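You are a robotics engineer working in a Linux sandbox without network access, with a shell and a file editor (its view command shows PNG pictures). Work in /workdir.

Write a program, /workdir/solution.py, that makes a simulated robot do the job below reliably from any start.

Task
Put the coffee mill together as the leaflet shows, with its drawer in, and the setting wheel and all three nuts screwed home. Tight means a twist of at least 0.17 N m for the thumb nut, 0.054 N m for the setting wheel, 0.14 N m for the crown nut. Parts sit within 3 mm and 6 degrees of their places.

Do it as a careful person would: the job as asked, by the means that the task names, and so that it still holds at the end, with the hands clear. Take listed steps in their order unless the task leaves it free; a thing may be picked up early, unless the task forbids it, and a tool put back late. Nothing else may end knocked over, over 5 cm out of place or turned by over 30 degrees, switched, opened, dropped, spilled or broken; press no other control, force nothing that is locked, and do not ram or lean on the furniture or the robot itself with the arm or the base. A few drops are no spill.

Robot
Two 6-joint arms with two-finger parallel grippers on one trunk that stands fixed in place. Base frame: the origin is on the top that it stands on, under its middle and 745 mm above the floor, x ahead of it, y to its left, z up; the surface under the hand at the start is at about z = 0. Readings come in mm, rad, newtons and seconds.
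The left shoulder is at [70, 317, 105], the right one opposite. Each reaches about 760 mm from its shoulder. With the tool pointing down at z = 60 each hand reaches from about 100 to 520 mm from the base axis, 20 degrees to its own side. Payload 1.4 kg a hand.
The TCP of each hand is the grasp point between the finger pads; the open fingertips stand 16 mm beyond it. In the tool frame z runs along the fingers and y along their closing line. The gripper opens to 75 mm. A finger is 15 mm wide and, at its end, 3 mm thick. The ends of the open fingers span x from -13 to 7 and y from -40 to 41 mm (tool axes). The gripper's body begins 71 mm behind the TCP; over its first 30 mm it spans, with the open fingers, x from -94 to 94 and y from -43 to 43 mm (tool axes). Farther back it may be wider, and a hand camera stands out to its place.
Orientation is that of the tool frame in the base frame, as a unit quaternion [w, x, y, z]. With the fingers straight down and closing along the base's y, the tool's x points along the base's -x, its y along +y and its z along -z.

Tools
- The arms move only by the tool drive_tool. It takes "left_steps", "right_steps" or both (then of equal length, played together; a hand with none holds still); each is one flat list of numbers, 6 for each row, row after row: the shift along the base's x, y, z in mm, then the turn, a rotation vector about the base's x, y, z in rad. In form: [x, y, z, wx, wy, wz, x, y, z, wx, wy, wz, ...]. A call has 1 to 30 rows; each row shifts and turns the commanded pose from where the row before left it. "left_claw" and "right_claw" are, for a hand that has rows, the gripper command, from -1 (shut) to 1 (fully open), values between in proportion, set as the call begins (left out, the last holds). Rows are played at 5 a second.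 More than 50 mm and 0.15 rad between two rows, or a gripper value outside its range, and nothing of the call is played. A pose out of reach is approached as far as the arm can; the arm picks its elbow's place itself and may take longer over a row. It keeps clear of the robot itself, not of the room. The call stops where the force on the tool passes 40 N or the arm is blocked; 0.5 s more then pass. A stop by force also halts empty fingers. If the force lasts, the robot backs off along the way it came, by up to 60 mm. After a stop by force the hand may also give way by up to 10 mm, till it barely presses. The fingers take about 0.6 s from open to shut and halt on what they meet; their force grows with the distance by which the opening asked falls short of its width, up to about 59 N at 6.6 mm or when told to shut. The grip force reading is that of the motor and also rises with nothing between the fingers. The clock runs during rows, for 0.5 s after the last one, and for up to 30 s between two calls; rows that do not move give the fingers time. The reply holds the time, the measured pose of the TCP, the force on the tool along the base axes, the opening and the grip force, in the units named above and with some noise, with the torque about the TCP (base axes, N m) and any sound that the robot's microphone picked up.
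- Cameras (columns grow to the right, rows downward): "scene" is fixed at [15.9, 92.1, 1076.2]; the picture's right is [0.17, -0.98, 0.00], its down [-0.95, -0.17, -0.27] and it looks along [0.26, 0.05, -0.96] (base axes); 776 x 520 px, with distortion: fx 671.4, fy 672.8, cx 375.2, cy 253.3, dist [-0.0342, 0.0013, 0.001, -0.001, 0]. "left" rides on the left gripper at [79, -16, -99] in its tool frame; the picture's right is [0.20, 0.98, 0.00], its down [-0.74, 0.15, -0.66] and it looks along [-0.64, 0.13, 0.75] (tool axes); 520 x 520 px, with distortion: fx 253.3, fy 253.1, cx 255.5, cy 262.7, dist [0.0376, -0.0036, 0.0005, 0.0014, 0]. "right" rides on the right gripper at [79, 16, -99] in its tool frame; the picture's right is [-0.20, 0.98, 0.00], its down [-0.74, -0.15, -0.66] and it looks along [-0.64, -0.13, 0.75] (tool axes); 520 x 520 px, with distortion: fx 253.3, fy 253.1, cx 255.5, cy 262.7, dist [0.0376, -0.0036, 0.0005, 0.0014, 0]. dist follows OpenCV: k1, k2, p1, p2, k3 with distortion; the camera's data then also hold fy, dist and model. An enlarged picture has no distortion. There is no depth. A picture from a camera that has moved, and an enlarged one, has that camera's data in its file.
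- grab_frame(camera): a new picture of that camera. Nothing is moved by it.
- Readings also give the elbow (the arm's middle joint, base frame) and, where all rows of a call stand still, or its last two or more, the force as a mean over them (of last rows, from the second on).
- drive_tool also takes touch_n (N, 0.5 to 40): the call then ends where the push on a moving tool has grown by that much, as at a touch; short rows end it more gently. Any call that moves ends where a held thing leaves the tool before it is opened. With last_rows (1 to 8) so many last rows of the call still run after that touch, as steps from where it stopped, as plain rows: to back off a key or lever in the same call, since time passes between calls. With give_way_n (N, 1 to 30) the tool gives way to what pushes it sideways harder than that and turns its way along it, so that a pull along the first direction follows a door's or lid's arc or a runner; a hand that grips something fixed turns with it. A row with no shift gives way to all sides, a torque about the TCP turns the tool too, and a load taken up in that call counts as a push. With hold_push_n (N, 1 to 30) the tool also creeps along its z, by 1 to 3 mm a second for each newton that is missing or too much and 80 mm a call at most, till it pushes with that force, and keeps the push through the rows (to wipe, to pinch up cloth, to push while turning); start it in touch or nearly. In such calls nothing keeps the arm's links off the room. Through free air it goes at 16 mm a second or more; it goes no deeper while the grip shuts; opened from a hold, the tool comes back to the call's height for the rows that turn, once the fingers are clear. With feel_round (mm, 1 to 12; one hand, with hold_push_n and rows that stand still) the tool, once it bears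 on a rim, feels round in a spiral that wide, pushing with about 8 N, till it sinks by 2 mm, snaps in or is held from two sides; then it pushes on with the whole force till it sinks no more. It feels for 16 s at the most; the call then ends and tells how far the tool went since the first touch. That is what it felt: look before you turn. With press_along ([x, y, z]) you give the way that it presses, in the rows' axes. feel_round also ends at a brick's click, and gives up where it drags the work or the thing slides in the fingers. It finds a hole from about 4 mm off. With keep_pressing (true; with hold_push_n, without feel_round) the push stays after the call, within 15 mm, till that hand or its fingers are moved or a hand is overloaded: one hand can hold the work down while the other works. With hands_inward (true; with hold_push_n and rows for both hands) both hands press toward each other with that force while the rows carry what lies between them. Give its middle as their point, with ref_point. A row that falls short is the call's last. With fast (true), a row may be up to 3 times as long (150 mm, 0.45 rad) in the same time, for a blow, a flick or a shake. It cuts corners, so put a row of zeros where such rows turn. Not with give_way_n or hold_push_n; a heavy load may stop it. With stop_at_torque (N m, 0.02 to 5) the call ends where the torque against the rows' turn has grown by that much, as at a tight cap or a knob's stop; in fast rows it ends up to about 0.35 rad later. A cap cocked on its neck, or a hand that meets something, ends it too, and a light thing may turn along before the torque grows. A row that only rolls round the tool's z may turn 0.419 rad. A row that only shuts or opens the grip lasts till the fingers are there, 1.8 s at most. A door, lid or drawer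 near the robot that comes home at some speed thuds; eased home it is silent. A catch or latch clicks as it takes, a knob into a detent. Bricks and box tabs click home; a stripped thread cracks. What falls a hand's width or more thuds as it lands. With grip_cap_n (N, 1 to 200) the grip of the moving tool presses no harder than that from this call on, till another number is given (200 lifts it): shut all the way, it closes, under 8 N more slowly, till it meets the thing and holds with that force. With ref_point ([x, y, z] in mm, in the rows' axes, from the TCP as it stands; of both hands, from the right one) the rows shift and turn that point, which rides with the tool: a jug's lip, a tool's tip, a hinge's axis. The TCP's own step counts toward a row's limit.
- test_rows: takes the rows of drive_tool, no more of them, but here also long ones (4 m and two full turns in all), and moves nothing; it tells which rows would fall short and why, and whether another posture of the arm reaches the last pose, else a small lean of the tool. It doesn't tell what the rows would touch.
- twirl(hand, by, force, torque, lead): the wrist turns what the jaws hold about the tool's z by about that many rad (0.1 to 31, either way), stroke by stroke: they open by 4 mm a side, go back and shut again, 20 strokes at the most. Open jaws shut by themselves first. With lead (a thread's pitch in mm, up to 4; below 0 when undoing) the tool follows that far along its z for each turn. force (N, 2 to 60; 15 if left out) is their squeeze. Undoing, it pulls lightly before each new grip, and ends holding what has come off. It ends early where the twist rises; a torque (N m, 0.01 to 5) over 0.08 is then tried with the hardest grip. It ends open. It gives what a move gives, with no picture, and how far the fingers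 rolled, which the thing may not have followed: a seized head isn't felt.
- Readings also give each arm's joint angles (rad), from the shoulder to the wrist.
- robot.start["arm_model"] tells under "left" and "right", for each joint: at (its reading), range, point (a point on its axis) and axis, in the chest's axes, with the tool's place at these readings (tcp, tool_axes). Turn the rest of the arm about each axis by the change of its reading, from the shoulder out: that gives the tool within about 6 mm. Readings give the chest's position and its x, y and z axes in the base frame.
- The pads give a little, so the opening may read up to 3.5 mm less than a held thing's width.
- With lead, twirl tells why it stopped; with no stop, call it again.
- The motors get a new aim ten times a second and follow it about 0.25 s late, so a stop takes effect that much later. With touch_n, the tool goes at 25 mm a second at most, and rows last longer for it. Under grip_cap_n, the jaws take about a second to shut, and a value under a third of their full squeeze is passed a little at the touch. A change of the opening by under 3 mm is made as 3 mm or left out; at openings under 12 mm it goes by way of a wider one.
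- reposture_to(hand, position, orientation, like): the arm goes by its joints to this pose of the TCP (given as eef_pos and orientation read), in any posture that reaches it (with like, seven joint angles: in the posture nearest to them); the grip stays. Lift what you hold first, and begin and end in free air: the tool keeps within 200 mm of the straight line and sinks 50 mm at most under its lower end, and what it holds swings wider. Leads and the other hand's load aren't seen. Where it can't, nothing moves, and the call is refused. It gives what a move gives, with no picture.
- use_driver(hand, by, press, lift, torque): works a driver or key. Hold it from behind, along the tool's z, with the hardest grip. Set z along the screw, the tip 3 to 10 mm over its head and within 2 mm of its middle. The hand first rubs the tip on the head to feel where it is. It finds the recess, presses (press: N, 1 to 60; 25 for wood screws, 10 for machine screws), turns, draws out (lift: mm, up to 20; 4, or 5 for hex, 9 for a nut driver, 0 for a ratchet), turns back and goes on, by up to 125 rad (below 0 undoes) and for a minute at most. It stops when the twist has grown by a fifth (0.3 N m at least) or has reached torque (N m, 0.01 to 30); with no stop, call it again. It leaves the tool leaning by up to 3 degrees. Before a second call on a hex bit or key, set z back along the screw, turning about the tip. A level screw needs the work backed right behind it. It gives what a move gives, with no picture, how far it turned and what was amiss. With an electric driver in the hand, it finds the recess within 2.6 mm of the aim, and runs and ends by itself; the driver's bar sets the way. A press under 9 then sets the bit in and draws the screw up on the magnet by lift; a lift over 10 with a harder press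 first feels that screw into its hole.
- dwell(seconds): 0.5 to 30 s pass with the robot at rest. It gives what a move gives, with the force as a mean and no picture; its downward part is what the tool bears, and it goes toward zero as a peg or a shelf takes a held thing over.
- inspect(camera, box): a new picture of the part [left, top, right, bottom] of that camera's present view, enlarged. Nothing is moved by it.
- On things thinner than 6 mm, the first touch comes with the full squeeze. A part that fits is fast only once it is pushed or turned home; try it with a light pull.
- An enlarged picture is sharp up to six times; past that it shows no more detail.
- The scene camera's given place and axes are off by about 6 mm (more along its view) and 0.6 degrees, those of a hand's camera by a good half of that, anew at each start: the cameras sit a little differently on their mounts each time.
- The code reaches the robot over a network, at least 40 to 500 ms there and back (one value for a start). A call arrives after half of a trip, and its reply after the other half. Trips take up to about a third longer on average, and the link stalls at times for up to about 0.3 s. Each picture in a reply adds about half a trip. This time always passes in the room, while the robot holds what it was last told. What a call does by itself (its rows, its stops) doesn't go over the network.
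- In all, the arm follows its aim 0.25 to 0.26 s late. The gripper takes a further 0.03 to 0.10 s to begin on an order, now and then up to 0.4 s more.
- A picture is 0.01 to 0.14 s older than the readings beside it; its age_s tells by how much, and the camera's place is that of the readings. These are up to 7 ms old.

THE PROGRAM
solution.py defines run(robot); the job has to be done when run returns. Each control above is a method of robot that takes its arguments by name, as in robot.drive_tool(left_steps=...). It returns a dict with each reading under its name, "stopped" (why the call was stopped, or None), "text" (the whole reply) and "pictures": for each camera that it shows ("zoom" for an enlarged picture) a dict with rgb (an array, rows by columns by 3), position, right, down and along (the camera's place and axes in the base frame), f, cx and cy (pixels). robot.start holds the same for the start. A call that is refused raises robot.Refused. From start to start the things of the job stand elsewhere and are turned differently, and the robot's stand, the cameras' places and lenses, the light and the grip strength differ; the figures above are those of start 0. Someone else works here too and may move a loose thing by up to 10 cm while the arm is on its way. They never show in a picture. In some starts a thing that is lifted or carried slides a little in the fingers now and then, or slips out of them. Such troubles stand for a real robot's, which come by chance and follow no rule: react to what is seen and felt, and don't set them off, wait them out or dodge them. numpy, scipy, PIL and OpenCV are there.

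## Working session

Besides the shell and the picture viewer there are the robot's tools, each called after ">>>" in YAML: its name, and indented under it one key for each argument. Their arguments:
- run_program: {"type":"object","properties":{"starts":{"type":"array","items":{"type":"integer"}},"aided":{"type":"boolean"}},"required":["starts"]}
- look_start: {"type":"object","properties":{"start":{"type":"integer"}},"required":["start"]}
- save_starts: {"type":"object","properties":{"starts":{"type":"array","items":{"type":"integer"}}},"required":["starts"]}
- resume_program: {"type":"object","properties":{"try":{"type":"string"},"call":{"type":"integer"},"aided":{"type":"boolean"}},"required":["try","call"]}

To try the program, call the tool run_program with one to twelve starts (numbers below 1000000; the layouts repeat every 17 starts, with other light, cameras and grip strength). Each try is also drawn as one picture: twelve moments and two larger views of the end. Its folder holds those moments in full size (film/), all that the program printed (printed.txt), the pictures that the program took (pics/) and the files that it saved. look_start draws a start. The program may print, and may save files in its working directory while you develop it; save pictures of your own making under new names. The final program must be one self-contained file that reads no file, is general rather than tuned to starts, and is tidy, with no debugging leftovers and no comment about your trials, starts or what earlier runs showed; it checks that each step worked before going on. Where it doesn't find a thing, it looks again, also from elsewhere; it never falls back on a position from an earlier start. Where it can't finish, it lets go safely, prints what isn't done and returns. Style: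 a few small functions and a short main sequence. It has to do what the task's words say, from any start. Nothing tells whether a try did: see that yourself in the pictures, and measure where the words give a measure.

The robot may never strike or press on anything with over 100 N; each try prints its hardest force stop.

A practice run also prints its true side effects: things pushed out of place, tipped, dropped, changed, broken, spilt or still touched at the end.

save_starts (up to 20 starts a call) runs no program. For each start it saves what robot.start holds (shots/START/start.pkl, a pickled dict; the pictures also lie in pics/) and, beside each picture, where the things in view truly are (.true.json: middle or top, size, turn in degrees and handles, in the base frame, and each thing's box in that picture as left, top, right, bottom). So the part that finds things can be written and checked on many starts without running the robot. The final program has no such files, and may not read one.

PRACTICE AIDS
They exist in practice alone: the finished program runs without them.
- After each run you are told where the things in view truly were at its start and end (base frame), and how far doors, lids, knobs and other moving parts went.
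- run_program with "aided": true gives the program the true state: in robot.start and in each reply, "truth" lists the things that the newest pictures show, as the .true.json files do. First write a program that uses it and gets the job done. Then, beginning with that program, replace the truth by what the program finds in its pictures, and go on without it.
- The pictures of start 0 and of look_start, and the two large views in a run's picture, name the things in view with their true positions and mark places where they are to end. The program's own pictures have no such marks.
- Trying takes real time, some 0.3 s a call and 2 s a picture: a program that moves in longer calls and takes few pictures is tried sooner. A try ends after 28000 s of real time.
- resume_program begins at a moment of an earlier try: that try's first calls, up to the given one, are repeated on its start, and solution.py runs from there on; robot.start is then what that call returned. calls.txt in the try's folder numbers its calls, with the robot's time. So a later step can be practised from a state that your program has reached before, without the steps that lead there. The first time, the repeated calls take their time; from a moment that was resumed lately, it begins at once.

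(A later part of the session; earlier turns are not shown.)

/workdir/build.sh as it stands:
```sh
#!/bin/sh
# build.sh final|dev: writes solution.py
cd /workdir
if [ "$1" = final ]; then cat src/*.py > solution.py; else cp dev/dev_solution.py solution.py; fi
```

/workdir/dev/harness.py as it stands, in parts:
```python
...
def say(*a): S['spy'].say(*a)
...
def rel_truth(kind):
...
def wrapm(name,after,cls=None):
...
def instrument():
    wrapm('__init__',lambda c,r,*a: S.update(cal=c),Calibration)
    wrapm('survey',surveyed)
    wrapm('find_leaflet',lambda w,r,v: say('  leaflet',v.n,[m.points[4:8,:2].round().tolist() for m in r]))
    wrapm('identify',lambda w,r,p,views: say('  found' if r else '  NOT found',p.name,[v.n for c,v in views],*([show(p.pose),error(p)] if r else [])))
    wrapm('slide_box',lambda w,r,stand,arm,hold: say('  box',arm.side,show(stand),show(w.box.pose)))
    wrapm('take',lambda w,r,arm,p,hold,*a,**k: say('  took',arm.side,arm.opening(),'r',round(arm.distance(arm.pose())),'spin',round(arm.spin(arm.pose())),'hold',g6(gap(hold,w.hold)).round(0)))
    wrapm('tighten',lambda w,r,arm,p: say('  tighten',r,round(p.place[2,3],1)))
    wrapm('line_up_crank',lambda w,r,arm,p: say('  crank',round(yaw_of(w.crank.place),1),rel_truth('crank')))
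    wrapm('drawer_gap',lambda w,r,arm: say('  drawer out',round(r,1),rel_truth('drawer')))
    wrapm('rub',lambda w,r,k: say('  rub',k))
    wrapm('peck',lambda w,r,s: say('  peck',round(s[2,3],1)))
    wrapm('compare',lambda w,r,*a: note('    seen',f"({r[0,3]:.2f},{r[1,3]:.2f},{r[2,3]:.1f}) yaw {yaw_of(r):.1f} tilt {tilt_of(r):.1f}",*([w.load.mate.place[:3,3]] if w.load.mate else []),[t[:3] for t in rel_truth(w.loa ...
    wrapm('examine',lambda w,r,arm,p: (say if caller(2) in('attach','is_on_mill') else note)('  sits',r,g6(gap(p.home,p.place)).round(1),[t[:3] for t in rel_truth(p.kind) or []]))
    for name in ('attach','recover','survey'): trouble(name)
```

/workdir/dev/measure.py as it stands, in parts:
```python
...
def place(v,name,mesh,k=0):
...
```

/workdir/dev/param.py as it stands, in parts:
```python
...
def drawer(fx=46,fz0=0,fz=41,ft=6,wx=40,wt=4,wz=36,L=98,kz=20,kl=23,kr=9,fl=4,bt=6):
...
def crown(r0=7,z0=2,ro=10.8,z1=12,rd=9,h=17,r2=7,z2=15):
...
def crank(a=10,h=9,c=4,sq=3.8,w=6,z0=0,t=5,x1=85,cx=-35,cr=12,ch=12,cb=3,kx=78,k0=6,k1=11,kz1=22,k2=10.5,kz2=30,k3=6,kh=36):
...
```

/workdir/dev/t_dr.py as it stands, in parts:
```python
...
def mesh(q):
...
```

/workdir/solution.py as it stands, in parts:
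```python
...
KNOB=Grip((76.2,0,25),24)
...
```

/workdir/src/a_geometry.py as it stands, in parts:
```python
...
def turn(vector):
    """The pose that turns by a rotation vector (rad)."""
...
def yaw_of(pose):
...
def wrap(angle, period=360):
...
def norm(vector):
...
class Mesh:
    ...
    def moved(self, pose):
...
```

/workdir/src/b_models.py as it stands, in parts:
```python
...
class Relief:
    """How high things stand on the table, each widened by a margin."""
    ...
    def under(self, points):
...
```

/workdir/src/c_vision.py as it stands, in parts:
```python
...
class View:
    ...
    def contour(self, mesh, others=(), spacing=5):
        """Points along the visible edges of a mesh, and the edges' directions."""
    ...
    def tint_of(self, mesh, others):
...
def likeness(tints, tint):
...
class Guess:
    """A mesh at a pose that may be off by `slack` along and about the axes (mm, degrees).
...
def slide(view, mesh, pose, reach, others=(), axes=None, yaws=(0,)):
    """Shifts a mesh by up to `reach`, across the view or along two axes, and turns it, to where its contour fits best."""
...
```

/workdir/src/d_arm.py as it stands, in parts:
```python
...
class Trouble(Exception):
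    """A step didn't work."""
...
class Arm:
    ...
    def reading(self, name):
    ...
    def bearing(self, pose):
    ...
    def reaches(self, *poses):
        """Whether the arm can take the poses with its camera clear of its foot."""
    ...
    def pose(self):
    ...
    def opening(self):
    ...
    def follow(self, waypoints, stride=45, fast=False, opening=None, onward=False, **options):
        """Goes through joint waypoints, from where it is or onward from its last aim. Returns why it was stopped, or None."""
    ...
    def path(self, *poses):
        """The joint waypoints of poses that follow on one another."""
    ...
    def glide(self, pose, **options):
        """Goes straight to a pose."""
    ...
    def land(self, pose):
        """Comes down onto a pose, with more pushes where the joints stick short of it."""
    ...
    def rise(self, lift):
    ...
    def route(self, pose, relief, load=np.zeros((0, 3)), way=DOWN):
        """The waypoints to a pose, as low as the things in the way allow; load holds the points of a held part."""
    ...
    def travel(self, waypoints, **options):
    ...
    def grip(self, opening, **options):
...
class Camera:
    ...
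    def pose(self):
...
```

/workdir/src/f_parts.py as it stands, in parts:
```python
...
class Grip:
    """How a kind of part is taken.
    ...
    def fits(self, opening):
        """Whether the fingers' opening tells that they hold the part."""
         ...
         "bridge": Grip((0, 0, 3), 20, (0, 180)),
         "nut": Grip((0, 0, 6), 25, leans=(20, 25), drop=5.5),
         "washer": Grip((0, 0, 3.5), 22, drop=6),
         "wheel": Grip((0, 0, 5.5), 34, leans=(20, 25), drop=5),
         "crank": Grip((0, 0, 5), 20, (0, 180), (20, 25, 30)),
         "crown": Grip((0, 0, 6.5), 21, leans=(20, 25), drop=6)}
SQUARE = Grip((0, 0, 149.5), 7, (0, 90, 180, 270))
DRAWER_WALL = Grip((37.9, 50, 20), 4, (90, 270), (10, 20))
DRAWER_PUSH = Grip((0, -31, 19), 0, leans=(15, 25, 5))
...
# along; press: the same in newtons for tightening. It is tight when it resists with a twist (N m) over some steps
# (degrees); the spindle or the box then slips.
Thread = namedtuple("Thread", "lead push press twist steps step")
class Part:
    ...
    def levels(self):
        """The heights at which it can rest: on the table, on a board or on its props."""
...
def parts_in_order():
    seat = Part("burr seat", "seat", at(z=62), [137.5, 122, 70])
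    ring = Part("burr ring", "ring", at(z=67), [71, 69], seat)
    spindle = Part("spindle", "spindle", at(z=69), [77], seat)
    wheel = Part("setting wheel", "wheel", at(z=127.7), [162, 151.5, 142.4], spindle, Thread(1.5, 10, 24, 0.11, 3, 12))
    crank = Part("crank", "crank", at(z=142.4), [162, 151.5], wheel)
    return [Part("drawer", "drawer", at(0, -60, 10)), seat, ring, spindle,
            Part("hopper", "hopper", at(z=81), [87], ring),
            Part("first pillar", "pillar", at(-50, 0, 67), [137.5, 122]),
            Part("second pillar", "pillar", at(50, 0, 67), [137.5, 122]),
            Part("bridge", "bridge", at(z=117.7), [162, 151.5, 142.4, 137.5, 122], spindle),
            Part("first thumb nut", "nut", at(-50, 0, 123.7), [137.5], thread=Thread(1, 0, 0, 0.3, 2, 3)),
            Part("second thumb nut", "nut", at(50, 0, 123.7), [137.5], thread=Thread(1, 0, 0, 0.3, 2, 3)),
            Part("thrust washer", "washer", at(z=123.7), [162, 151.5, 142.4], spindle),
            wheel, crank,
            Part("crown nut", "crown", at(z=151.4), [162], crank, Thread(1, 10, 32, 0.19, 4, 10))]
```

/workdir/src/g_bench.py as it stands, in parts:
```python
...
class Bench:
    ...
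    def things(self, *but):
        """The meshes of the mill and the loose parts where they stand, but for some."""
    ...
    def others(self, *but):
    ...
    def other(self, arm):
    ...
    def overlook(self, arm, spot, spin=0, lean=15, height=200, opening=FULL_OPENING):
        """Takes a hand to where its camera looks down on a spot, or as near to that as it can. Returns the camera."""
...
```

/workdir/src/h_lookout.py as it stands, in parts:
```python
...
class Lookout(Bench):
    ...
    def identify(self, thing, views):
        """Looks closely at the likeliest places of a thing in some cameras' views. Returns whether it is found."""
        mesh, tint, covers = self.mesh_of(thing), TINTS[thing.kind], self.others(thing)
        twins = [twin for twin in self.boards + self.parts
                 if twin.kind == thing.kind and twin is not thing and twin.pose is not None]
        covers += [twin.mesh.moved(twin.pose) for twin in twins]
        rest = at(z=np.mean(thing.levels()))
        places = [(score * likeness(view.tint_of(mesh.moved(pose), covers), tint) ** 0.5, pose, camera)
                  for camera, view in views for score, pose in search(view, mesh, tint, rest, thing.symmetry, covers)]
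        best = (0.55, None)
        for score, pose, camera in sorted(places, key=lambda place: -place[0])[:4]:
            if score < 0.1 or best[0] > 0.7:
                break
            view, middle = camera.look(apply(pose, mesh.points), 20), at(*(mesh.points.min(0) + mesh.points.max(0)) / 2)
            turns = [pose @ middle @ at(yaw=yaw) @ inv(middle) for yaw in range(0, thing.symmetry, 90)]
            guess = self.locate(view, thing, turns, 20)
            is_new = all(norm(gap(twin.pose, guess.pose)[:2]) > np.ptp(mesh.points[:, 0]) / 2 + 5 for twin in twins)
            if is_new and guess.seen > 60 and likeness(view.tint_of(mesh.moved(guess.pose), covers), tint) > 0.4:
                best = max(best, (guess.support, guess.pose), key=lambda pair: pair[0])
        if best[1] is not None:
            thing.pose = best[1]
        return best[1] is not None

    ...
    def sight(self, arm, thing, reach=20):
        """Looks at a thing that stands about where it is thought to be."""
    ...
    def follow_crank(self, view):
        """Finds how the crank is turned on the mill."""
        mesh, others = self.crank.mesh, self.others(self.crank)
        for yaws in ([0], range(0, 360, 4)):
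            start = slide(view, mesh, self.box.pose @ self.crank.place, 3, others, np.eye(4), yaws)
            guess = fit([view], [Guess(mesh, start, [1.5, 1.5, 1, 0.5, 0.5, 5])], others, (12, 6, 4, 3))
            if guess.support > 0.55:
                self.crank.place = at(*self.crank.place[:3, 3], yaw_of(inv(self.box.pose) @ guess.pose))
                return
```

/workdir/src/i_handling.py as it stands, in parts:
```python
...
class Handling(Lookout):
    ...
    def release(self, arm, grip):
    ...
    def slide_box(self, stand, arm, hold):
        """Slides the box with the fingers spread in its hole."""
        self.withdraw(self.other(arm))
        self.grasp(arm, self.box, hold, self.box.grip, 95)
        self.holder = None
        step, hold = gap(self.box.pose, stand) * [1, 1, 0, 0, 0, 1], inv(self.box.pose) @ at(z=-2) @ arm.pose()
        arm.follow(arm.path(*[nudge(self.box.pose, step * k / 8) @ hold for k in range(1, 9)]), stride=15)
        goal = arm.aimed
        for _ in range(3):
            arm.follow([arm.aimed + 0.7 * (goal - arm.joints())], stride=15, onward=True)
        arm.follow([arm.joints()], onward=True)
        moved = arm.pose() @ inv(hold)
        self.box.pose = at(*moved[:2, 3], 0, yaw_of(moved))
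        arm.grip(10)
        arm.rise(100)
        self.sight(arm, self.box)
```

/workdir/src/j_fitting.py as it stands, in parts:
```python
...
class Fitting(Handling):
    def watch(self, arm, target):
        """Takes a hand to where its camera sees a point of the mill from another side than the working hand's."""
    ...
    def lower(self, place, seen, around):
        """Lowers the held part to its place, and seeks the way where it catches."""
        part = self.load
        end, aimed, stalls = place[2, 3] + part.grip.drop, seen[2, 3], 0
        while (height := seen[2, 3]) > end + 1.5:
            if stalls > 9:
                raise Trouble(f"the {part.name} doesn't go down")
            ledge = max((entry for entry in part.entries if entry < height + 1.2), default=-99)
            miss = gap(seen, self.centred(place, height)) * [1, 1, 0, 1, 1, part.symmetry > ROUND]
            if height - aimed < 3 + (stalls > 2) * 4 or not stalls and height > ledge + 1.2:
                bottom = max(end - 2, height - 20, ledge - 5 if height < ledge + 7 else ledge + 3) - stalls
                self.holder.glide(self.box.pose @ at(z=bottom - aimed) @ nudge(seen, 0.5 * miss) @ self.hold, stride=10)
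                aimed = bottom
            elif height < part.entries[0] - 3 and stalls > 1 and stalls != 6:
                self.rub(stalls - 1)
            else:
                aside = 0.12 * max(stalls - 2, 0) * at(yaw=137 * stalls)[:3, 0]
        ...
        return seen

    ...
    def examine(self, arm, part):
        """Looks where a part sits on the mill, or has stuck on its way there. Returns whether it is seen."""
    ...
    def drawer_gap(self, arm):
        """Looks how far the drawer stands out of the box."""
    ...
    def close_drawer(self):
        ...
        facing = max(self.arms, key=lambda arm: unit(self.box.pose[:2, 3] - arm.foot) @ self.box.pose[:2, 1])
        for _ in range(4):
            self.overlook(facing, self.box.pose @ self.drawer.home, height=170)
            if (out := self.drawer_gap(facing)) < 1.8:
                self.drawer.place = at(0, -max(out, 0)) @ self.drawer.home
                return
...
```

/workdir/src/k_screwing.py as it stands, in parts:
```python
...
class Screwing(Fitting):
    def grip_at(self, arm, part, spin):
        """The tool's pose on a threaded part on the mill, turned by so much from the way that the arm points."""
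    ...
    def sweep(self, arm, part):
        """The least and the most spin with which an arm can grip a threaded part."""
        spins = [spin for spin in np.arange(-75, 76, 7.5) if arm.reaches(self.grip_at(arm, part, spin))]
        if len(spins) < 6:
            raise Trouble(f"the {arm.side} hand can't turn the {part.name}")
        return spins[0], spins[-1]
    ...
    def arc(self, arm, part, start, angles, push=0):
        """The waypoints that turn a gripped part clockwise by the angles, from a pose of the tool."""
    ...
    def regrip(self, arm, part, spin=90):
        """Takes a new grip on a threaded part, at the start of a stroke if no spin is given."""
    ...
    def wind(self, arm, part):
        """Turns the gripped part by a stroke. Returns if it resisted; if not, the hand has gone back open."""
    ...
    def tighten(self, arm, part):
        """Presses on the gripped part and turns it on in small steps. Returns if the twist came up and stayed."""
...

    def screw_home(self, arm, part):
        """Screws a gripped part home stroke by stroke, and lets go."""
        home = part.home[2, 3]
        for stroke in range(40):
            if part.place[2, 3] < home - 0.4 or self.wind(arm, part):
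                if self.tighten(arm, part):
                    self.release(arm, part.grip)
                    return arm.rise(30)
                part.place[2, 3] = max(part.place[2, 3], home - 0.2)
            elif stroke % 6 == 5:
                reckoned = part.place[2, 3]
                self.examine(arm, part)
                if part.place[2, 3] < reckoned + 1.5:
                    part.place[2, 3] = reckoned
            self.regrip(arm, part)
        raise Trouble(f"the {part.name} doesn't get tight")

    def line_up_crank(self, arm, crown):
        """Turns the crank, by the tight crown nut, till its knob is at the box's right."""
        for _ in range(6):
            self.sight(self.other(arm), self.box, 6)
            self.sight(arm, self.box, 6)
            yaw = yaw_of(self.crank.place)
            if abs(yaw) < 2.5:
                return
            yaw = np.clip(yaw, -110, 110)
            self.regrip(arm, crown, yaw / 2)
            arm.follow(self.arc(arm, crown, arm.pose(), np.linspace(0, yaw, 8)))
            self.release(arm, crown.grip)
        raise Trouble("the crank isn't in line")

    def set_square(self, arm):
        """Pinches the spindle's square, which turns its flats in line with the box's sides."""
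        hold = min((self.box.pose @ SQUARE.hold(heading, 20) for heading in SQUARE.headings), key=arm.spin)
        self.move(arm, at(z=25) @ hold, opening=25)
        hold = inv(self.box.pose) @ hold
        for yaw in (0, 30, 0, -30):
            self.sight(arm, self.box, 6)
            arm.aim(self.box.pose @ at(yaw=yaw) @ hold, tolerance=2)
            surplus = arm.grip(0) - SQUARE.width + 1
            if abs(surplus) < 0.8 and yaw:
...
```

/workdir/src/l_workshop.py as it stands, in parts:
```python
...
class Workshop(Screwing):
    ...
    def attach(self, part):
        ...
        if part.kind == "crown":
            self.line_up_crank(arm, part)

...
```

```bash
cd /workdir && python3 dev/ov.py 050 3 460 16r 26r 46r 47r 71r 90r
```

```text
(no output)
```

View /workdir/v/out.png

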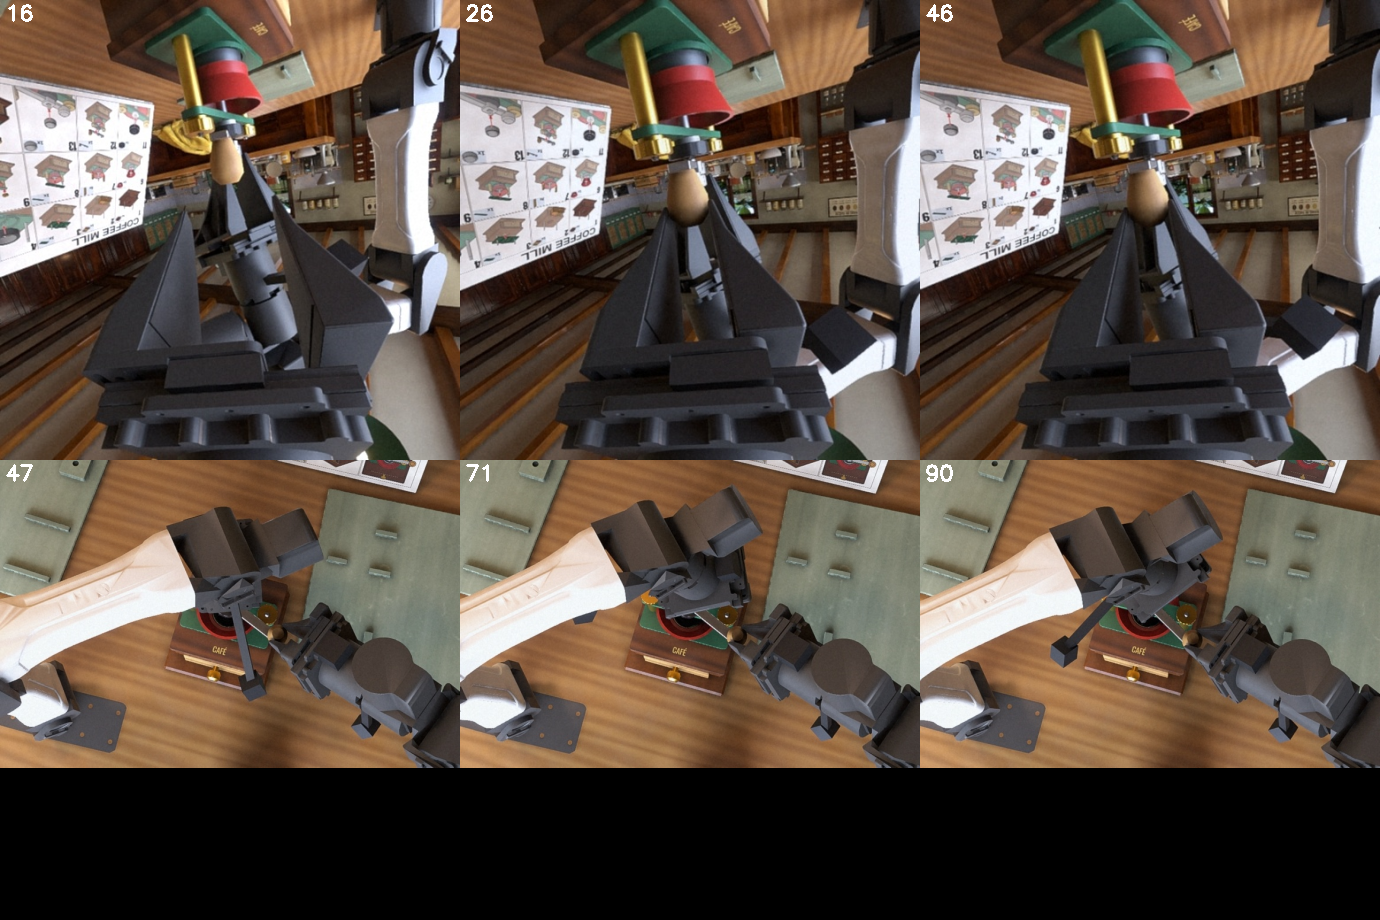

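```bash
cd /workdir
for d in runs/04[4-8]*; do echo "== $d"; grep -h "TROUBLE\|>>\|MOVED" $d/out.txt | grep -v "torque\|twist" | cut -c1-210 | head -12; done
```

```text
== runs/044_start103
[68 t=179]    MOVED mill box [395. -87.  69.] [353. -72.  69.] -99.0 0
[78 t=201]    MOVED mill box [348. -72.  69.] [338. -70.  69.] -115.0 0
[82 t=209]    >> drive_tool None left hand out of reach, approached as far as the arm can: row 12 (row 12: the arm would meet the robot's body; short by 7.0 mm and 0.035 rad)
[84 t=211]    >> drive_tool None left hand out of reach, approached as far as the arm can: row 1 (row 1: the arm would meet the robot's body; short by 20.0 mm and 0.035 rad)
[85 t=212]    >> drive_tool None left hand out of reach, approached as far as the arm can: row 1 (row 1: the arm would meet the robot's body; short by 13.0 mm and 0.035 rad)
[86 t=213]    >> drive_tool None left hand out of reach, approached as far as the arm can: row 1 (row 1: the arm would meet the robot's body; short by 9.0 mm and 0.035 rad)
[87 t=214]    >> drive_tool None left hand out of reach, approached as far as the arm can: row 1 (row 1: the arm would meet the robot's body; short by 6.0 mm and 0.035 rad)
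[88 t=215]    >> drive_tool None left hand out of reach, approached as far as the arm can: row 1 (row 1: the arm would meet the robot's body; short by 7.0 mm and 0.035 rad)
[89 t=216]    >> drive_tool None left hand out of reach, approached as far as the arm can: row 1 (row 1: the arm would meet the robot's body; short by 6.0 mm and 0.035 rad)
[90 t=217]    >> drive_tool None left hand out of reach, approached as far as the arm can: row 1 (row 1: the arm would meet the robot's body; short by 6.0 mm and 0.035 rad)
[91 t=218]    >> drive_tool None left hand out of reach, approached as far as the arm can: row 1 (row 1: the arm would meet the robot's body; short by 7.0 mm and 0.035 rad)
[93 t=220]    >> drive_tool None left hand out of reach, approached as far as the arm can: row 1 (row 1: the arm would meet the robot's body; short by 22.0 mm and 0.035 rad)
== runs/044_start106
[97 t=205] TROUBLE the drawer doesn't sit right [] [([365.0, 197.0, 31.0], -60.0, 0, [10.0, 51.0])]
== runs/044_start112
[72 t=162]    MOVED mill box [219. 204.  69.] [312.  99.  69.] -90.0 0
[123 t=240]    MOVED mill box [313.  99.  69.] [256.  90.  69.] -89.0 0
[480 t=649] TROUBLE the bridge doesn't go down ['put_on', 'lower'] [([250.0, 92.0, 125.0], -90.0, 1, [122.0, 128.0])]
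[627 t=832] TROUBLE the bridge doesn't go down ['put_on', 'lower'] [([245.0, 93.0, 141.0], -92.0, 1, [138.0, 145.0])]
[710 t=939] TROUBLE the bridge doesn't go down ['put_on', 'lower'] [([246.0, 93.0, 142.0], -91.0, 2, [137.0, 146.0])]
[800 t=1051] TROUBLE the bridge doesn't go down ['put_on', 'lower'] [([246.0, 92.0, 141.0], -91.0, 1, [138.0, 144.0])]
== runs/044_start115
[68 t=158]    MOVED mill box [350. -71.  69.] [331. -76.  69.] -97.0 0
[78 t=177]    MOVED mill box [330. -76.  69.] [323. -70.  69.] -114.0 0
[91 t=200]    >> drive_tool None left hand out of reach, approached as far as the arm can: row 8 (row 8: the arm would meet the robot's body; short by 12.0 mm and 0.052 rad)
[93 t=201]    >> drive_tool None left hand out of reach, approached as far as the arm can: row 1 (row 1: the arm would meet the robot's body; short by 36.0 mm and 0.052 rad)
[94 t=202]    >> drive_tool None left hand out of reach, approached as far as the arm can: row 1 (row 1: the arm would meet the robot's body; short by 25.0 mm and 0.035 rad)
[95 t=203]    >> drive_tool None left hand out of reach, approached as far as the arm can: row 1 (row 1: the arm would meet the robot's body; short by 16.0 mm and 0.035 rad)
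[96 t=203]    >> drive_tool None left hand out of reach, approached as far as the arm can: row 1 (row 1: the arm would meet the robot's body; short by 11.0 mm and 0.035 rad)
[97 t=204]    >> drive_tool None left hand out of reach, approached as far as the arm can: row 1 (row 1: the arm would meet the robot's body; short by 13.0 mm and 0.035 rad)
[98 t=205]    >> drive_tool None left hand out of reach, approached as far as the arm can: row 1 (row 1: the arm would meet the robot's body; short by 12.0 mm and 0.035 rad)
[99 t=206]    >> drive_tool None left hand out of reach, approached as far as the arm can: row 1 (row 1: the arm would meet the robot's body; short by 12.0 mm and 0.035 rad)
[100 t=207]    >> drive_tool None left hand out of reach, approached as far as the arm can: row 1 (row 1: the arm would meet the robot's body; short by 12.0 mm and 0.035 rad)
[102 t=208]    >> drive_tool None left hand out of reach, approached as far as the arm can: row 1 (row 1: the arm would meet the robot's body; short by 36.0 mm and 0.052 rad)
== runs/045_start9
== runs/046_start119
[101 t=203]    MOVED mill box [335. 201.  69.] [330. 109.  69.] -81.0 0
[102 t=204]    MOVED mill box [330. 109.  69.] [329.  96.  69.] -81.0 0
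[180 t=333] TROUBLE the box isn't where it was ['draw_near', 'move_box', 'slide_box', 'sight'] [([297.0, 366.0, 21.0], 7.0, 0, [16.0, 25.0])]
[202 t=385]    MOVED mill box [322.  91.  69.] [238.  89.  69.] -90.0 0
[615 t=1065]    >> drive_tool stopped in row 2 (right hand): the held thing left the tool; the commanded pose is now the measured one stopped in row 2 (right hand): the held thing left the tool; the commanded p
[616 t=1065] TROUBLE the second thumb nut has slipped ['fetch', 'put_aside', 'take', 'check_hold', '<genexpr>', 'held'] [([241.0, 137.0, 129.0], -42.0, 0, [123.0, 135.0]), ([263.0, -229.0, 14.0], -97.0, 0, [8.0
[617 t=1067]    >> drive_tool stopped in row 1 (right hand): the held thing left the tool; the commanded pose is now the measured one stopped in row 1 (right hand): the held thing left the tool; the commanded p
== runs/046_start120
[101 t=177]    MOVED mill box [395. -88.  69.] [350. -71.  69.] -105.0 0
[102 t=178]    MOVED mill box [350. -71.  69.] [333. -68.  69.] -106.0 0
[123 t=211]    >> drive_tool None left hand out of reach, approached as far as the arm can: row 12 (row 12: the arm would meet the robot's body; short by 7.0 mm and 0.035 rad)
[125 t=212]    >> drive_tool None left hand out of reach, approached as far as the arm can: row 1 (row 1: the arm would meet the robot's body; short by 20.0 mm and 0.035 rad)
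[126 t=213]    >> drive_tool None left hand out of reach, approached as far as the arm can: row 1 (row 1: the arm would meet the robot's body; short by 13.0 mm and 0.035 rad)
[127 t=214]    >> drive_tool None left hand out of reach, approached as far as the arm can: row 1 (row 1: the arm would meet the robot's body; short by 9.0 mm and 0.035 rad)
[128 t=215]    >> drive_tool None left hand out of reach, approached as far as the arm can: row 1 (row 1: the arm would meet the robot's body; short by 6.0 mm and 0.017 rad)
[129 t=216]    >> drive_tool None left hand out of reach, approached as far as the arm can: row 1 (row 1: the arm would meet the robot's body; short by 7.0 mm and 0.035 rad)
[130 t=216]    >> drive_tool None left hand out of reach, approached as far as the arm can: row 1 (row 1: the arm would meet the robot's body; short by 7.0 mm and 0.035 rad)
[132 t=219]    >> drive_tool None left hand out of reach, approached as far as the arm can: row 1 (row 1: the arm would meet the robot's body; short by 3.0 mm and 0.017 rad)
[134 t=220]    >> drive_tool None left hand out of reach, approached as far as the arm can: row 1 (row 1: the arm would meet the robot's body; short by 6.0 mm and 0.052 rad)
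[135 t=221]    >> drive_tool None left hand out of reach, approached as far as the arm can: row 1 (row 1: the arm would meet the robot's body; short by 16.0 mm and 0.017 rad)
== runs/046_start121
[104 t=173]    MOVED mill box [290. 181.  69.] [323. 116.  69.] -91.0 0
[159 t=249]    MOVED mill box [339. 108.  69.] [286. 100.  69.] -79.0 0
[160 t=250]    MOVED mill box [286. 100.  69.] [261. 103.  69.] -78.0 0
[265 t=386] TROUBLE the burr seat doesn't go down ['put_down', 'lower'] [([256.0, 107.0, 142.0], -80.0, 1, [137.0, 147.0])]
== runs/046_start122
[131 t=194]    MOVED mill box [385. 197.  69.] [393. 199.  69.] -72.0 0
[143 t=215]    MOVED mill box [394. 199.  69.] [266. 106.  69.] -79.0 0
[647 t=946] TROUBLE the fingers missed the thrust washer ['fetch', 'take', 'grasp'] [([279.0, -82.0, 18.0], -86.0, 0, [16.0, 20.0])]
[710 t=1034]    MOVED crown nut [ 312. -203.   17.] [ 397. -157.   17.] -95.0 0
[863 t=1263] TROUBLE the crown nut isn't where it was ['fetch', 'put_aside', 'take', 'grasp', 'sight'] [([397.0, -157.0, 17.0], -95.0, 0, [8.0, 25.0])]
== runs/046_start123
[142 t=223]    MOVED mill box [391. 213.  69.] [260. 109.  69.] -78.0 0
[260 t=363] TROUBLE the fingers missed the hopper ['fetch', 'take', 'grasp'] [([427.0, -170.0, 24.0], -90.0, 0, [8.0, 40.0])]
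[285 t=401] TROUBLE the fingers missed the hopper ['fetch', 'take', 'grasp'] [([425.0, -170.0, 24.0], -91.0, 0, [8.0, 40.0])]
[308 t=430] TROUBLE the fingers missed the hopper ['fetch', 'take', 'grasp'] [([425.0, -170.0, 24.0], -91.0, 0, [8.0, 40.0])]
[330 t=458] TROUBLE the fingers missed the hopper ['fetch', 'take', 'grasp'] [([421.0, -169.0, 24.0], -90.0, 0, [8.0, 40.0])]
== runs/046_start124
[102 t=167]    MOVED mill box [322. 196.  69.] [335. 115.  69.] -90.0 0
[145 t=220]    MOVED mill box [342. 111.  69.] [350. 110.  69.] -90.0 0
[158 t=245]    MOVED mill box [351. 111.  69.] [298. 105.  69.] -80.0 0
[159 t=246]    MOVED mill box [298. 105.  69.] [274. 105.  69.] -78.0 0
[160 t=247]    MOVED mill box [274. 105.  69.] [261. 108.  69.] -77.0 0
[174 t=265]    >> drive_tool stopped in row 7 (left hand): the held thing left the tool; the commanded pose is now the measured one stopped in row 7 (left hand): the held thing left the tool; the commanded pose
[174 t=265] TROUBLE the left hand was stopped: stopped in row 7 (left hand): the held thing left the tool; the commanded pose is now the measured one ['present', 'move', 'travel'] [([318.0, 336.0, 14.0], -9.0, 
== runs/046_start125
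[101 t=169]    MOVED mill box [377. 183.  69.] [327.  93.  69.] -91.0 0
[140 t=224]    MOVED mill box [334.  90.  69.] [370.  89.  69.] -91.0 0
[143 t=226]    MOVED mill box [371.  89.  69.] [411.  90.  69.] -90.0 0
[146 t=228]    MOVED mill box [411.  90.  69.] [429.  89.  69.] -90.0 0
[160 t=233] TROUBLE the drawer isn't on the mill [] [([333.0, 87.0, 27.0], -80.0, 7, [-2.0, 56.0])]
[180 t=266] TROUBLE the drawer isn't where it was ['slide_in', 'take', 'grasp', 'sight'] [([333.0, 87.0, 27.0], -80.0, 7, [-2.0, 56.0])]
[199 t=294] TROUBLE the drawer isn't where it was ['slide_in', 'take', 'grasp', 'sight'] [([333.0, 87.0, 27.0], -80.0, 7, [-2.0, 56.0])]
[288 t=406]    MOVED mill box [467.  84.  69.] [228.  92.  69.] -90.0 0
[509 t=672] TROUBLE the first pillar doesn't go down ['put_down', 'lower'] [([231.0, 140.0, 146.0], 173.0, 3, [120.0, 172.0]), ([427.0, 502.0, 33.0], -94.0, 0, [8.0, 59.0])]
[686 t=900] TROUBLE the bridge doesn't go down ['put_down', 'lower'] [([236.0, 73.0, 163.0], -91.0, 3, [156.0, 170.0])]
[839 t=1108] TROUBLE the bridge doesn't go down ['put_down', 'lower'] [([238.0, 59.0, 164.0], -91.0, 4, [156.0, 171.0])]
[1139 t=1597] TROUBLE the fingers missed the thrust washer ['fetch', 'take', 'grasp'] [([253.0, -107.0, 18.0], -87.0, 0, [16.0, 20.0])]
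== runs/046_start126
[102 t=168]    MOVED mill box [377. 193.  69.] [338. 120.  69.] -90.0 0
[163 t=249]    MOVED mill box [350. 116.  69.] [295. 111.  69.] -81.0 0
[164 t=250]    MOVED mill box [295. 111.  69.] [262. 114.  69.] -79.0 0
== runs/046_start129
[104 t=173]    MOVED mill box [219. 205.  69.] [326. 100.  69.] -90.0 0
[160 t=251]    MOVED mill box [343.  96.  69.] [266.  89.  69.] -85.0 0
[161 t=252]    MOVED mill box [266.  89.  69.] [251.  92.  69.] -84.0 0
[190 t=293]    >> drive_tool stopped in row 11 (left hand): the held thing left the tool; the commanded pose is now the measured one heard: thud|stopped in row 11 (left hand): the held thing left the tool; the 
[190 t=293] TROUBLE the left hand was stopped: stopped in row 11 (left hand): the held thing left the tool; the commanded pose is now the measured one ['present', 'move', 'travel'] [([255.0, 350.0, 16.0], -28.0
== runs/046_start130
[198 t=290]    MOVED mill box [316. -85.  69.] [340. -98.  69.] -117.0 0
[201 t=292]    MOVED mill box [341. -98.  69.] [ 383. -120.   69.] -116.0 0
[204 t=294]    MOVED mill box [ 383. -120.   69.] [ 398. -122.   69.] -116.0 0
[207 t=295]    MOVED mill box [ 398. -122.   69.] [ 406. -124.   69.] -115.0 0
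[210 t=297]    MOVED mill box [ 406. -124.   69.] [ 415. -129.   69.] -115.0 0
[218 t=299] TROUBLE the drawer doesn't sit right [] [([322.0, -88.0, 27.0], -114.0, 8, [-3.0, 56.0])]
[233 t=332] TROUBLE the drawer isn't where it was ['take_again', 'grasp', 'sight'] [([322.0, -88.0, 27.0], -114.0, 8, [-3.0, 56.0])]
[252 t=360] TROUBLE the drawer isn't where it was ['slide_in', 'take', 'grasp', 'sight'] [([322.0, -88.0, 27.0], -114.0, 8, [-3.0, 56.0])]
[271 t=390] TROUBLE the drawer isn't where it was ['slide_in', 'take', 'grasp', 'sight'] [([322.0, -88.0, 27.0], -114.0, 8, [-3.0, 56.0])]
== runs/046_start132
[100 t=200]    MOVED mill box [350. -71.  69.] [336. -78.  69.] -100.0 0
[122 t=236]    >> drive_tool None left hand out of reach, approached as far as the arm can: row 7 (row 7: the arm would meet the robot's body; short by 10.0 mm and 0.052 rad)
[124 t=238]    >> drive_tool None left hand out of reach, approached as far as the arm can: row 1 (row 1: the arm would meet the robot's body; short by 37.0 mm and 0.052 rad)
[125 t=239]    >> drive_tool None left hand out of reach, approached as far as the arm can: row 1 (row 1: the arm would meet the robot's body; short by 26.0 mm and 0.035 rad)
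[126 t=240]    >> drive_tool None left hand out of reach, approached as far as the arm can: row 1 (row 1: the arm would meet the robot's body; short by 15.0 mm and 0.035 rad)
[127 t=241]    >> drive_tool None left hand out of reach, approached as far as the arm can: row 1 (row 1: the arm would meet the robot's body; short by 12.0 mm and 0.035 rad)
[128 t=242]    >> drive_tool None left hand out of reach, approached as far as the arm can: row 1 (row 1: the arm would meet the robot's body; short by 12.0 mm and 0.035 rad)
[129 t=243]    >> drive_tool None left hand out of reach, approached as far as the arm can: row 1 (row 1: the arm would meet the robot's body; short by 12.0 mm and 0.035 rad)
[130 t=244]    >> drive_tool None left hand out of reach, approached as far as the arm can: row 1 (row 1: the arm would meet the robot's body; short by 12.0 mm and 0.035 rad)
[131 t=245]    >> drive_tool None left hand out of reach, approached as far as the arm can: row 1 (row 1: the arm would meet the robot's body; short by 13.0 mm and 0.035 rad)
[133 t=247]    >> drive_tool None left hand out of reach, approached as far as the arm can: row 1 (row 1: the arm would meet the robot's body; short by 37.0 mm and 0.052 rad)
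[134 t=248]    >> drive_tool None left hand out of reach, approached as far as the arm can: row 1 (row 1: the arm would meet the robot's body; short by 18.0 mm and 0.017 rad)
== runs/046_start133
[105 t=217]    MOVED mill box [196. 213.  69.] [317. 116.  69.] -89.0 0
[161 t=315]    MOVED mill box [338. 113.  69.] [273. 129.  69.] -81.0 0
[162 t=316]    MOVED mill box [273. 129.  69.] [251. 136.  69.] -79.0 0
[383 t=633]    >> drive_tool stopped in row 3 (left hand): the held thing left the tool; the commanded pose is now the measured one stopped in row 3 (left hand): the held thing left the tool; the commanded pose
[383 t=633] TROUBLE the left hand was stopped: stopped in row 3 (left hand): the held thing left the tool; the commanded pose is now the measured one ['present', 'move', 'travel'] [([308.0, -78.0, 19.0], -8.0, 
== runs/047_start119
== runs/047_start120
== runs/047_start121
== runs/047_start123
== runs/047_start129
== runs/047_start133
== runs/048_start120
[135 t=284]    MOVED mill box [395. -88.  69.] [352. -72.  69.] -111.0 0
[136 t=285]    MOVED mill box [352. -72.  69.] [344. -70.  69.] -113.0 0
[232 t=411]    MOVED mill box [344. -78.  69.] [266. -67.  69.] 168.0 0
[240 t=417] TROUBLE the box isn't where it was ['attach', 'draw_near', 'move_box', 'slide_box', 'sight'] [([294.0, 141.0, 21.0], -4.0, 0, [16.0, 25.0])]
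[261 t=480]    MOVED mill box [262. -65.  69.] [245. -78.  69.] 106.0 0
== runs/048_start125
[99 t=231]    MOVED mill box [378. 183.  69.] [329.  93.  69.] -91.0 0
[162 t=313]    MOVED mill box [342.  90.  69.] [232.  93.  69.] -92.0 0
[298 t=455] TROUBLE the burr ring doesn't go down ['attach', 'put_down', 'lower'] [([235.0, 94.0, 79.0], 179.0, 0, [69.0, 89.0])]
[303 t=470]    >> drive_tool None heard: thud
[305 t=470] TROUBLE the burr ring has slipped ['attach', 'fetch', 'check_hold', 'held'] [([275.0, 417.0, 18.0], -61.0, 0, [8.0, 28.0])]
[323 t=499] TROUBLE there is no room to put down the burr ring ['attach', 'fetch', 'put_aside'] [([275.0, 417.0, 18.0], -61.0, 0, [8.0, 28.0])]grep: runs/045_start9/out.txt: No such file or directory
```

```bash
cd /workdir && python3 - <<'E'
import re
def sub(f,a,b,n=1):
    s=open(f).read(); assert s.count(a)==n,(f,a,s.count(a)); open(f,'w').write(s.replace(a,b))
# grips and threads
sub('src/f_parts.py','"nut": Grip((0, 0, 6), 25,','"nut": Grip((0, 0, 8), 25,')
sub('src/f_parts.py','"wheel": Grip((0, 0, 5.5), 34,','"wheel": Grip((0, 0, 6.5), 34,')
sub('src/f_parts.py','"crown": Grip((0, 0, 6.5), 21,','"crown": Grip((0, 0, 8.5), 21,')
sub('src/f_parts.py','DRAWER_WALL =','KNOB = Grip((76.2, 0, 25), 24)\nDRAWER_WALL =')
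sub('src/f_parts.py','Thread(1, 10, 32, 0.19, 4, 10)','Thread(1, 10, 0, 0.36, 2, 4)')
sub('src/f_parts.py','''# (degrees); the spindle or the box then slips.''','''# (degrees).''')
# lower
sub('src/j_fitting.py','''        while (height := seen[2, 3]) > end + 1.5:
''','''        while (height := seen[2, 3]) > max(end + 1.5, place[2, 3] + 3.5 * (stalls > 3)):
''')
# identify
sub('src/h_lookout.py','''        rest = at(z=np.mean(thing.levels()))
''','''        rest, taken = at(z=np.mean(thing.levels())), Relief([*self.fixtures, *self.things(thing)], 0)
''')
sub('src/h_lookout.py','''            is_new = all(norm(gap(twin.pose, guess.pose)[:2]) > np.ptp(mesh.points[:, 0]) / 2 + 5 for twin in twins)
            if is_new and guess.seen > 60 and likeness(view.tint_of(mesh.moved(guess.pose), covers), tint) > 0.4:
''','''            found = mesh.moved(guess.pose)
            is_new = all(norm(gap(twin.pose, guess.pose)[:2]) > np.ptp(mesh.points[:, 0]) / 2 + 5 for twin in twins)
            is_free = thing not in self.parts or np.mean(taken.under(found.points) > found.points[:, 2] + 1) < 0.5
            is_plain = guess.seen > max(60, len(view.contour(found)[0]) / 2)
            if is_new and is_free and is_plain and likeness(view.tint_of(found, covers), tint) > 0.4:
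''')
# follow_crank
sub('src/h_lookout.py','''        mesh, others = self.crank.mesh, self.others(self.crank)
        for yaws in ([0], range(0, 360, 4)):
            start = slide(view, mesh, self.box.pose @ self.crank.place, 3, others, np.eye(4), yaws)
            guess = fit([view], [Guess(mesh, start, [1.5, 1.5, 1, 0.5, 0.5, 5])], others, (12, 6, 4, 3))
            if guess.support > 0.55:
''','''        mesh, pose, others = self.crank.mesh, self.box.pose @ self.crank.place, self.others(self.crank)
        for yaws, least in (([0], 60), (range(0, 360, 4), 90)):
            start = slide(view, mesh, pose, 3, others, np.eye(4), yaws)
            guess = fit([view], [Guess(mesh, start, [1.5, 1.5, 1, 0.5, 0.5, 5])], others, (12, 6, 4, 3))
            if guess.support > 0.55 and guess.seen > least:
''')
# close_drawer
sub('src/j_fitting.py','''        for _ in range(4):
            self.overlook(facing, self.box.pose @ self.drawer.home, height=170)
            if (out := self.drawer_gap(facing)) < 1.8:
''','''        for allowed in (1.8, 2.2, 2.6, 3):
            spin = np.clip(wrap(yaw_of(self.box.pose) + 90 - facing.bearing(self.box.pose)), -75, 75)
            self.overlook(facing, self.box.pose @ self.drawer.home, spin, height=170)
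            if (out := self.drawer_gap(facing)) < allowed:
''')
sub('src/i_handling.py','inv(self.box.pose) @ at(z=-2) @ arm.pose()','inv(self.box.pose) @ at(z=-6) @ arm.pose()')
# crown
sub('src/k_screwing.py','''        """The least and the most spin with which an arm can grip a threaded part."""
        spins = [spin for spin in np.arange(-75, 76, 7.5) if arm.reaches(self.grip_at(arm, part, spin))]
''','''        """The least and the most spin with which an arm can grip a threaded part."""
        most = 45 if self.holds_crank(self.other(arm)) else 75
        spins = [spin for spin in np.arange(-most, most + 1, 7.5) if arm.reaches(self.grip_at(arm, part, spin))]
''')
s=open('src/k_screwing.py').read()
a=s.index('    def screw_home'); b=s.index('    def set_square')
s=s[:a]+'''    def screw_home(self, arm, part):
        """Screws a gripped part home stroke by stroke, and lets go."""
        home, helper = part.home[2, 3], self.other(arm)
        for stroke in range(45):
            if part.place[2, 3] < home - 0.4 or self.wind(arm, part):
                if part.kind == "crown" and part.place[2, 3] < home + 1 and not self.holds_crank(helper):
                    self.hold_crank(helper, part)
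                elif self.tighten(arm, part):
                    break
                part.place[2, 3] = max(part.place[2, 3], home - 0.2)
            elif stroke % 6 == 5 and not self.holds_crank(helper):
                reckoned = part.place[2, 3]
                self.examine(arm, part)
                if part.place[2, 3] < reckoned + 1.5:
                    part.place[2, 3] = reckoned
            self.regrip(arm, part)
        else:
            raise Trouble(f"the {part.name} doesn't get tight")
        self.release(arm, part.grip)
        arm.rise(30)
        if self.holds_crank(helper):
            helper.grip(50)
            helper.glide(helper.pose() @ at(z=-70))
            self.watch(helper, part.home[:3, 3])

    def turn_crank(self, arm, crown, goal, tolerance, back=180):
        """Turns the crank to a yaw on the mill by the seated crown nut: clockwise, or back by so much at the most."""
        for _ in range(10):
            self.sight(self.other(arm), self.box, 6)
            self.sight(arm, self.box, 6)
            angle = np.clip((yaw_of(self.crank.place) - goal + back) % 360 - back, -110, 110)
            if abs(angle) < tolerance:
                return
            self.regrip(arm, crown, angle / 2)
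            arm.follow(self.arc(arm, crown, arm.pose(), np.linspace(0, angle, 8)))
            self.release(arm, crown.grip)
        raise Trouble("the crank doesn't turn with the crown nut")

    def holds_crank(self, arm):
        return KNOB.fits(arm.opening())

    def hold_crank(self, helper, crown):
        """Turns the crank toward a hand, which takes its knob from the side so that the spindle can't turn."""
        arm, hold = self.other(helper), KNOB.hold(180, 65)
        self.release(arm, crown.grip)
        self.turn_crank(arm, crown, helper.bearing(self.box.pose) + 180 - yaw_of(self.box.pose), 20, 20)
        self.regrip(arm, crown, 0)
        self.release(arm, crown.grip)
        helper.travel(self.route(helper, self.box.pose @ self.crank.place @ hold @ at(z=-60)), opening=50)
        self.sight(helper, self.box, 6)
        hold = self.box.pose @ self.crank.place @ hold
        helper.aim(hold @ at(z=-40), hold[:3, 2], 2)
        helper.land(hold)
        if not KNOB.fits(helper.grip(0)):
            raise Trouble("the fingers missed the crank's knob")

'''+s[b:]
open('src/k_screwing.py','w').write(s)
sub('src/l_workshop.py','self.line_up_crank(arm, part)','self.turn_crank(arm, part, 0, 2.5)')
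sub('dev/harness.py',"wrapm('line_up_crank',lambda w,r,arm,p: say('  crank',round(yaw_of(w.crank.place),1),rel_truth('crank')))","wrapm('turn_crank',lambda w,r,arm,p,*a: say('  crank',round(yaw_of(w.crank.place),1),rel_truth('crank')))\n    wrapm('hold_crank',lambda w,r,arm,p: say('  knob',arm.opening()))")
sub('dev/harness.py',"say('  tighten',r,round(p.place[2,3],1))","say('  tighten',r,round(p.place[2,3],1),[t[1] for t in rel_truth(p.kind) or []],[t[1] for t in rel_truth('spindle') or []])")
E
cat dev/fits.py; python3 dev/fits.py 048_start125 1000 1165 | grep follow_crank | cut -c1-150 | head -40
```

```text
import sys,re,glob
run,a,b=sys.argv[1],int(sys.argv[2]),int(sys.argv[3]); pat=sys.argv[4] if len(sys.argv)>4 else ''
for l in open(glob.glob(f'/workdir/runs/{run}*')[0]+'/fits.txt'):
    m=re.match(r'\[(\d+)\]',l)
    if m and a<=int(m[1])<=b and re.search(pat,l): print(re.sub(r' +',' ',l.rstrip())[:200])
[1023] fit follow_crank [1023] crank 0.83/148 (239.3,94.6,142.5 yaw -89.9 tilt 0.0)[-0.3 0.3 0.2 -0.2 -0.1 0.4]
[1040] fit follow_crank [1040] crank 0.85/299 (238.8,91.5,143.6 yaw -90.8 tilt 0.3)[-0.7 0.2 0.9 0.6 0.1 -0.4]
[1042] fit follow_crank [1042] crank 0.87/269 (239.2,91.2,143.5 yaw -90.7 tilt 0.3)[-0.1 -0. 0.5 0.3 -0.1 0. ]
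[1048] fit follow_crank [1048] crank 0.87/270 (239.5,91.7,143.1 yaw -94.1 tilt 0.3)[ 1.8 -0.5 0.3 0.3 -0.1 -3.2]
[1053] fit follow_crank [1053] crank 0.85/278 (239.7,91.1,143.0 yaw -97.2 tilt 0.4)[ 2. -0.1 0.5 0.3 -0.2 -3.1]
[1058] fit follow_crank [1058] crank 0.86/280 (240.2,91.6,143.1 yaw -99.3 tilt 0.4)[ 1.7 -0. 0.8 0.3 -0.2 -2.1]
[1063] fit follow_crank [1063] crank 0.87/277 (239.9,91.4,143.3 yaw -102.4 tilt 0.4)[ 2.7 0.1 1. 0.2 -0.3 -3.3]
[1070] fit follow_crank [1070] crank 0.85/279 (240.3,91.4,143.5 yaw -105.6 tilt 0.4)[ 3.2 -0.6 0.5 0.4 -0.3 -3.1]
[1077] fit follow_crank [1077] crank 0.86/279 (239.9,90.6,143.2 yaw -107.6 tilt 0.4)[ 2.8 -0.5 0.5 0.2 -0.4 -2.4]
[1083] fit follow_crank [1083] crank 0.87/281 (239.9,91.0,143.4 yaw -109.9 tilt 0.5)[ 2. -0.5 0.7 0.3 -0.4 -2.2]
[1088] fit follow_crank [1088] crank 0.87/291 (240.0,90.3,143.6 yaw -113.0 tilt 0.5)[ 3.6 -1.2 0.9 0.2 -0.4 -3.3]
[1093] fit follow_crank [1093] crank 0.87/293 (240.0,91.0,143.5 yaw -115.4 tilt 0.6)[ 3.2 -1.7 0.5 0.2 -0.6 -2.9]
[1100] fit follow_crank [1100] crank 0.85/294 (240.8,91.1,143.7 yaw -117.8 tilt 0.6)[ 2.9 -1.3 0.9 0.2 -0.5 -2.7]
[1108] fit follow_crank [1108] crank 0.81/310 (239.8,90.6,143.4 yaw -120.3 tilt 0.3)[ 1.2 -0.4 0.6 0.4 -0.6 -1.1]
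[1113] fit follow_crank [1113] crank 0.81/312 (240.2,91.0,143.4 yaw -123.3 tilt 0.4)[ 3.4 -2.2 1. 0.3 -0.3 -3.6]
[1118] fit follow_crank [1118] crank 0.78/319 (240.0,91.0,143.8 yaw -127.1 tilt 0.5)[ 3.4 -3.2 1.5 0.4 -0.3 -4.3]
[1123] fit follow_crank [1123] crank 0.31/327 (240.3,93.2,141.5 yaw -128.0 tilt 0.3)[ 0.5 0.2 -1.1 0.3 0.1 -0.1]
[1123] fit follow_crank [1123] crank 0.79/341 (239.8,90.7,143.7 yaw -133.7 tilt 0.6)[ 1.4 -1.6 1.1 0.4 -0.3 -1.9]
[1130] fit follow_crank [1130] crank 0.36/353 (237.1,91.6,142.4 yaw -132.9 tilt 0.2)[-0.7 0.6 -0.2 -0. -0.2 0.5]
[1130] fit follow_crank [1130] crank 0.87/179 (240.3,90.4,143.2 yaw 65.9 tilt 0.2)[-0.3 -0.7 0.6 -0. -0.2 -0.7]
[1136] fit follow_crank [1136] crank 0.37/147 (239.2,93.3,141.8 yaw 65.3 tilt 0.1)[ 0.4 -0.4 -0.4 0.1 -0. 0.4]
[1136] fit follow_crank [1136] crank 0.89/219 (239.7,90.6,143.4 yaw -77.3 tilt 0.2)[-1.4 -0.7 1.2 0.2 0.1 1.8]
[1155] fit follow_crank [1155] crank 0.43/148 (241.8,94.2,142.4 yaw -78.4 tilt 0.3)[ 0.3 -0.4 -0.4 0.3 0.1 -1.6]
[1155] fit follow_crank [1155] crank 0.74/103 (239.5,93.3,142.4 yaw -113.1 tilt 0.3)[ 0.4 -0.1 -0.3 -0.1 0. -0.3]
[1156] fit follow_crank [1156] crank 0.87/279 (240.7,91.0,143.1 yaw -113.4 tilt 0.3)[-1.5 -0.4 1.6 0.3 -0.1 -0.6]
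[1157] fit follow_crank [1157] crank 0.87/278 (240.6,91.1,143.3 yaw -113.4 tilt 0.3)[-0.3 -0.1 0.4 0.3 -0.1 -0.3]
[1159] fit follow_crank [1159] crank 0.87/306 (240.8,91.1,143.5 yaw -113.5 tilt 0.3)[ 0. 0.4 0.5 0.2 0.1 -0.2]
[1164] fit follow_crank [1164] crank 0.48/100 (241.3,89.0,142.5 yaw -113.1 tilt 0.0)[-1.2 0.4 -0. -0. -0. 1.2]
[1164] fit follow_crank [1164] crank 0.82/143 (240.2,94.5,142.7 yaw -90.0 tilt 0.1)[-0.2 0.3 0.1 -0. -0.1 0.2]
[1165] fit follow_crank [1165] crank 0.79/266 (241.4,91.0,143.1 yaw -91.0 tilt 0.1)[-1.4 -0.2 1.4 0.1 0.1 -1.4]
```

```bash
cd /workdir && python3 - <<'E'
def sub(f,a,b,n=1):
    s=open(f).read(); assert s.count(a)==n,(f,a,s.count(a)); open(f,'w').write(s.replace(a,b))
sub('src/k_screwing.py','return KNOB.fits(arm.opening())','return KNOB.fits(arm.opening()) and arm.reading("grip_force") > 10')
E
./build.sh dev; python3 -c "
import sys; sys.path.insert(0,'dev')
import harness; harness.instrument(); print('ok')"; nproc; free -g; df -h /workdir | tail -1; du -sh runs
```

```text
ok
2
               total        used        free      shared  buff/cache   available
Mem:               3           0           3           0           0           3
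Swap:              0           0           0
/dev/vda        252G  5.9G   76G   8% /
4.4G	runs
```

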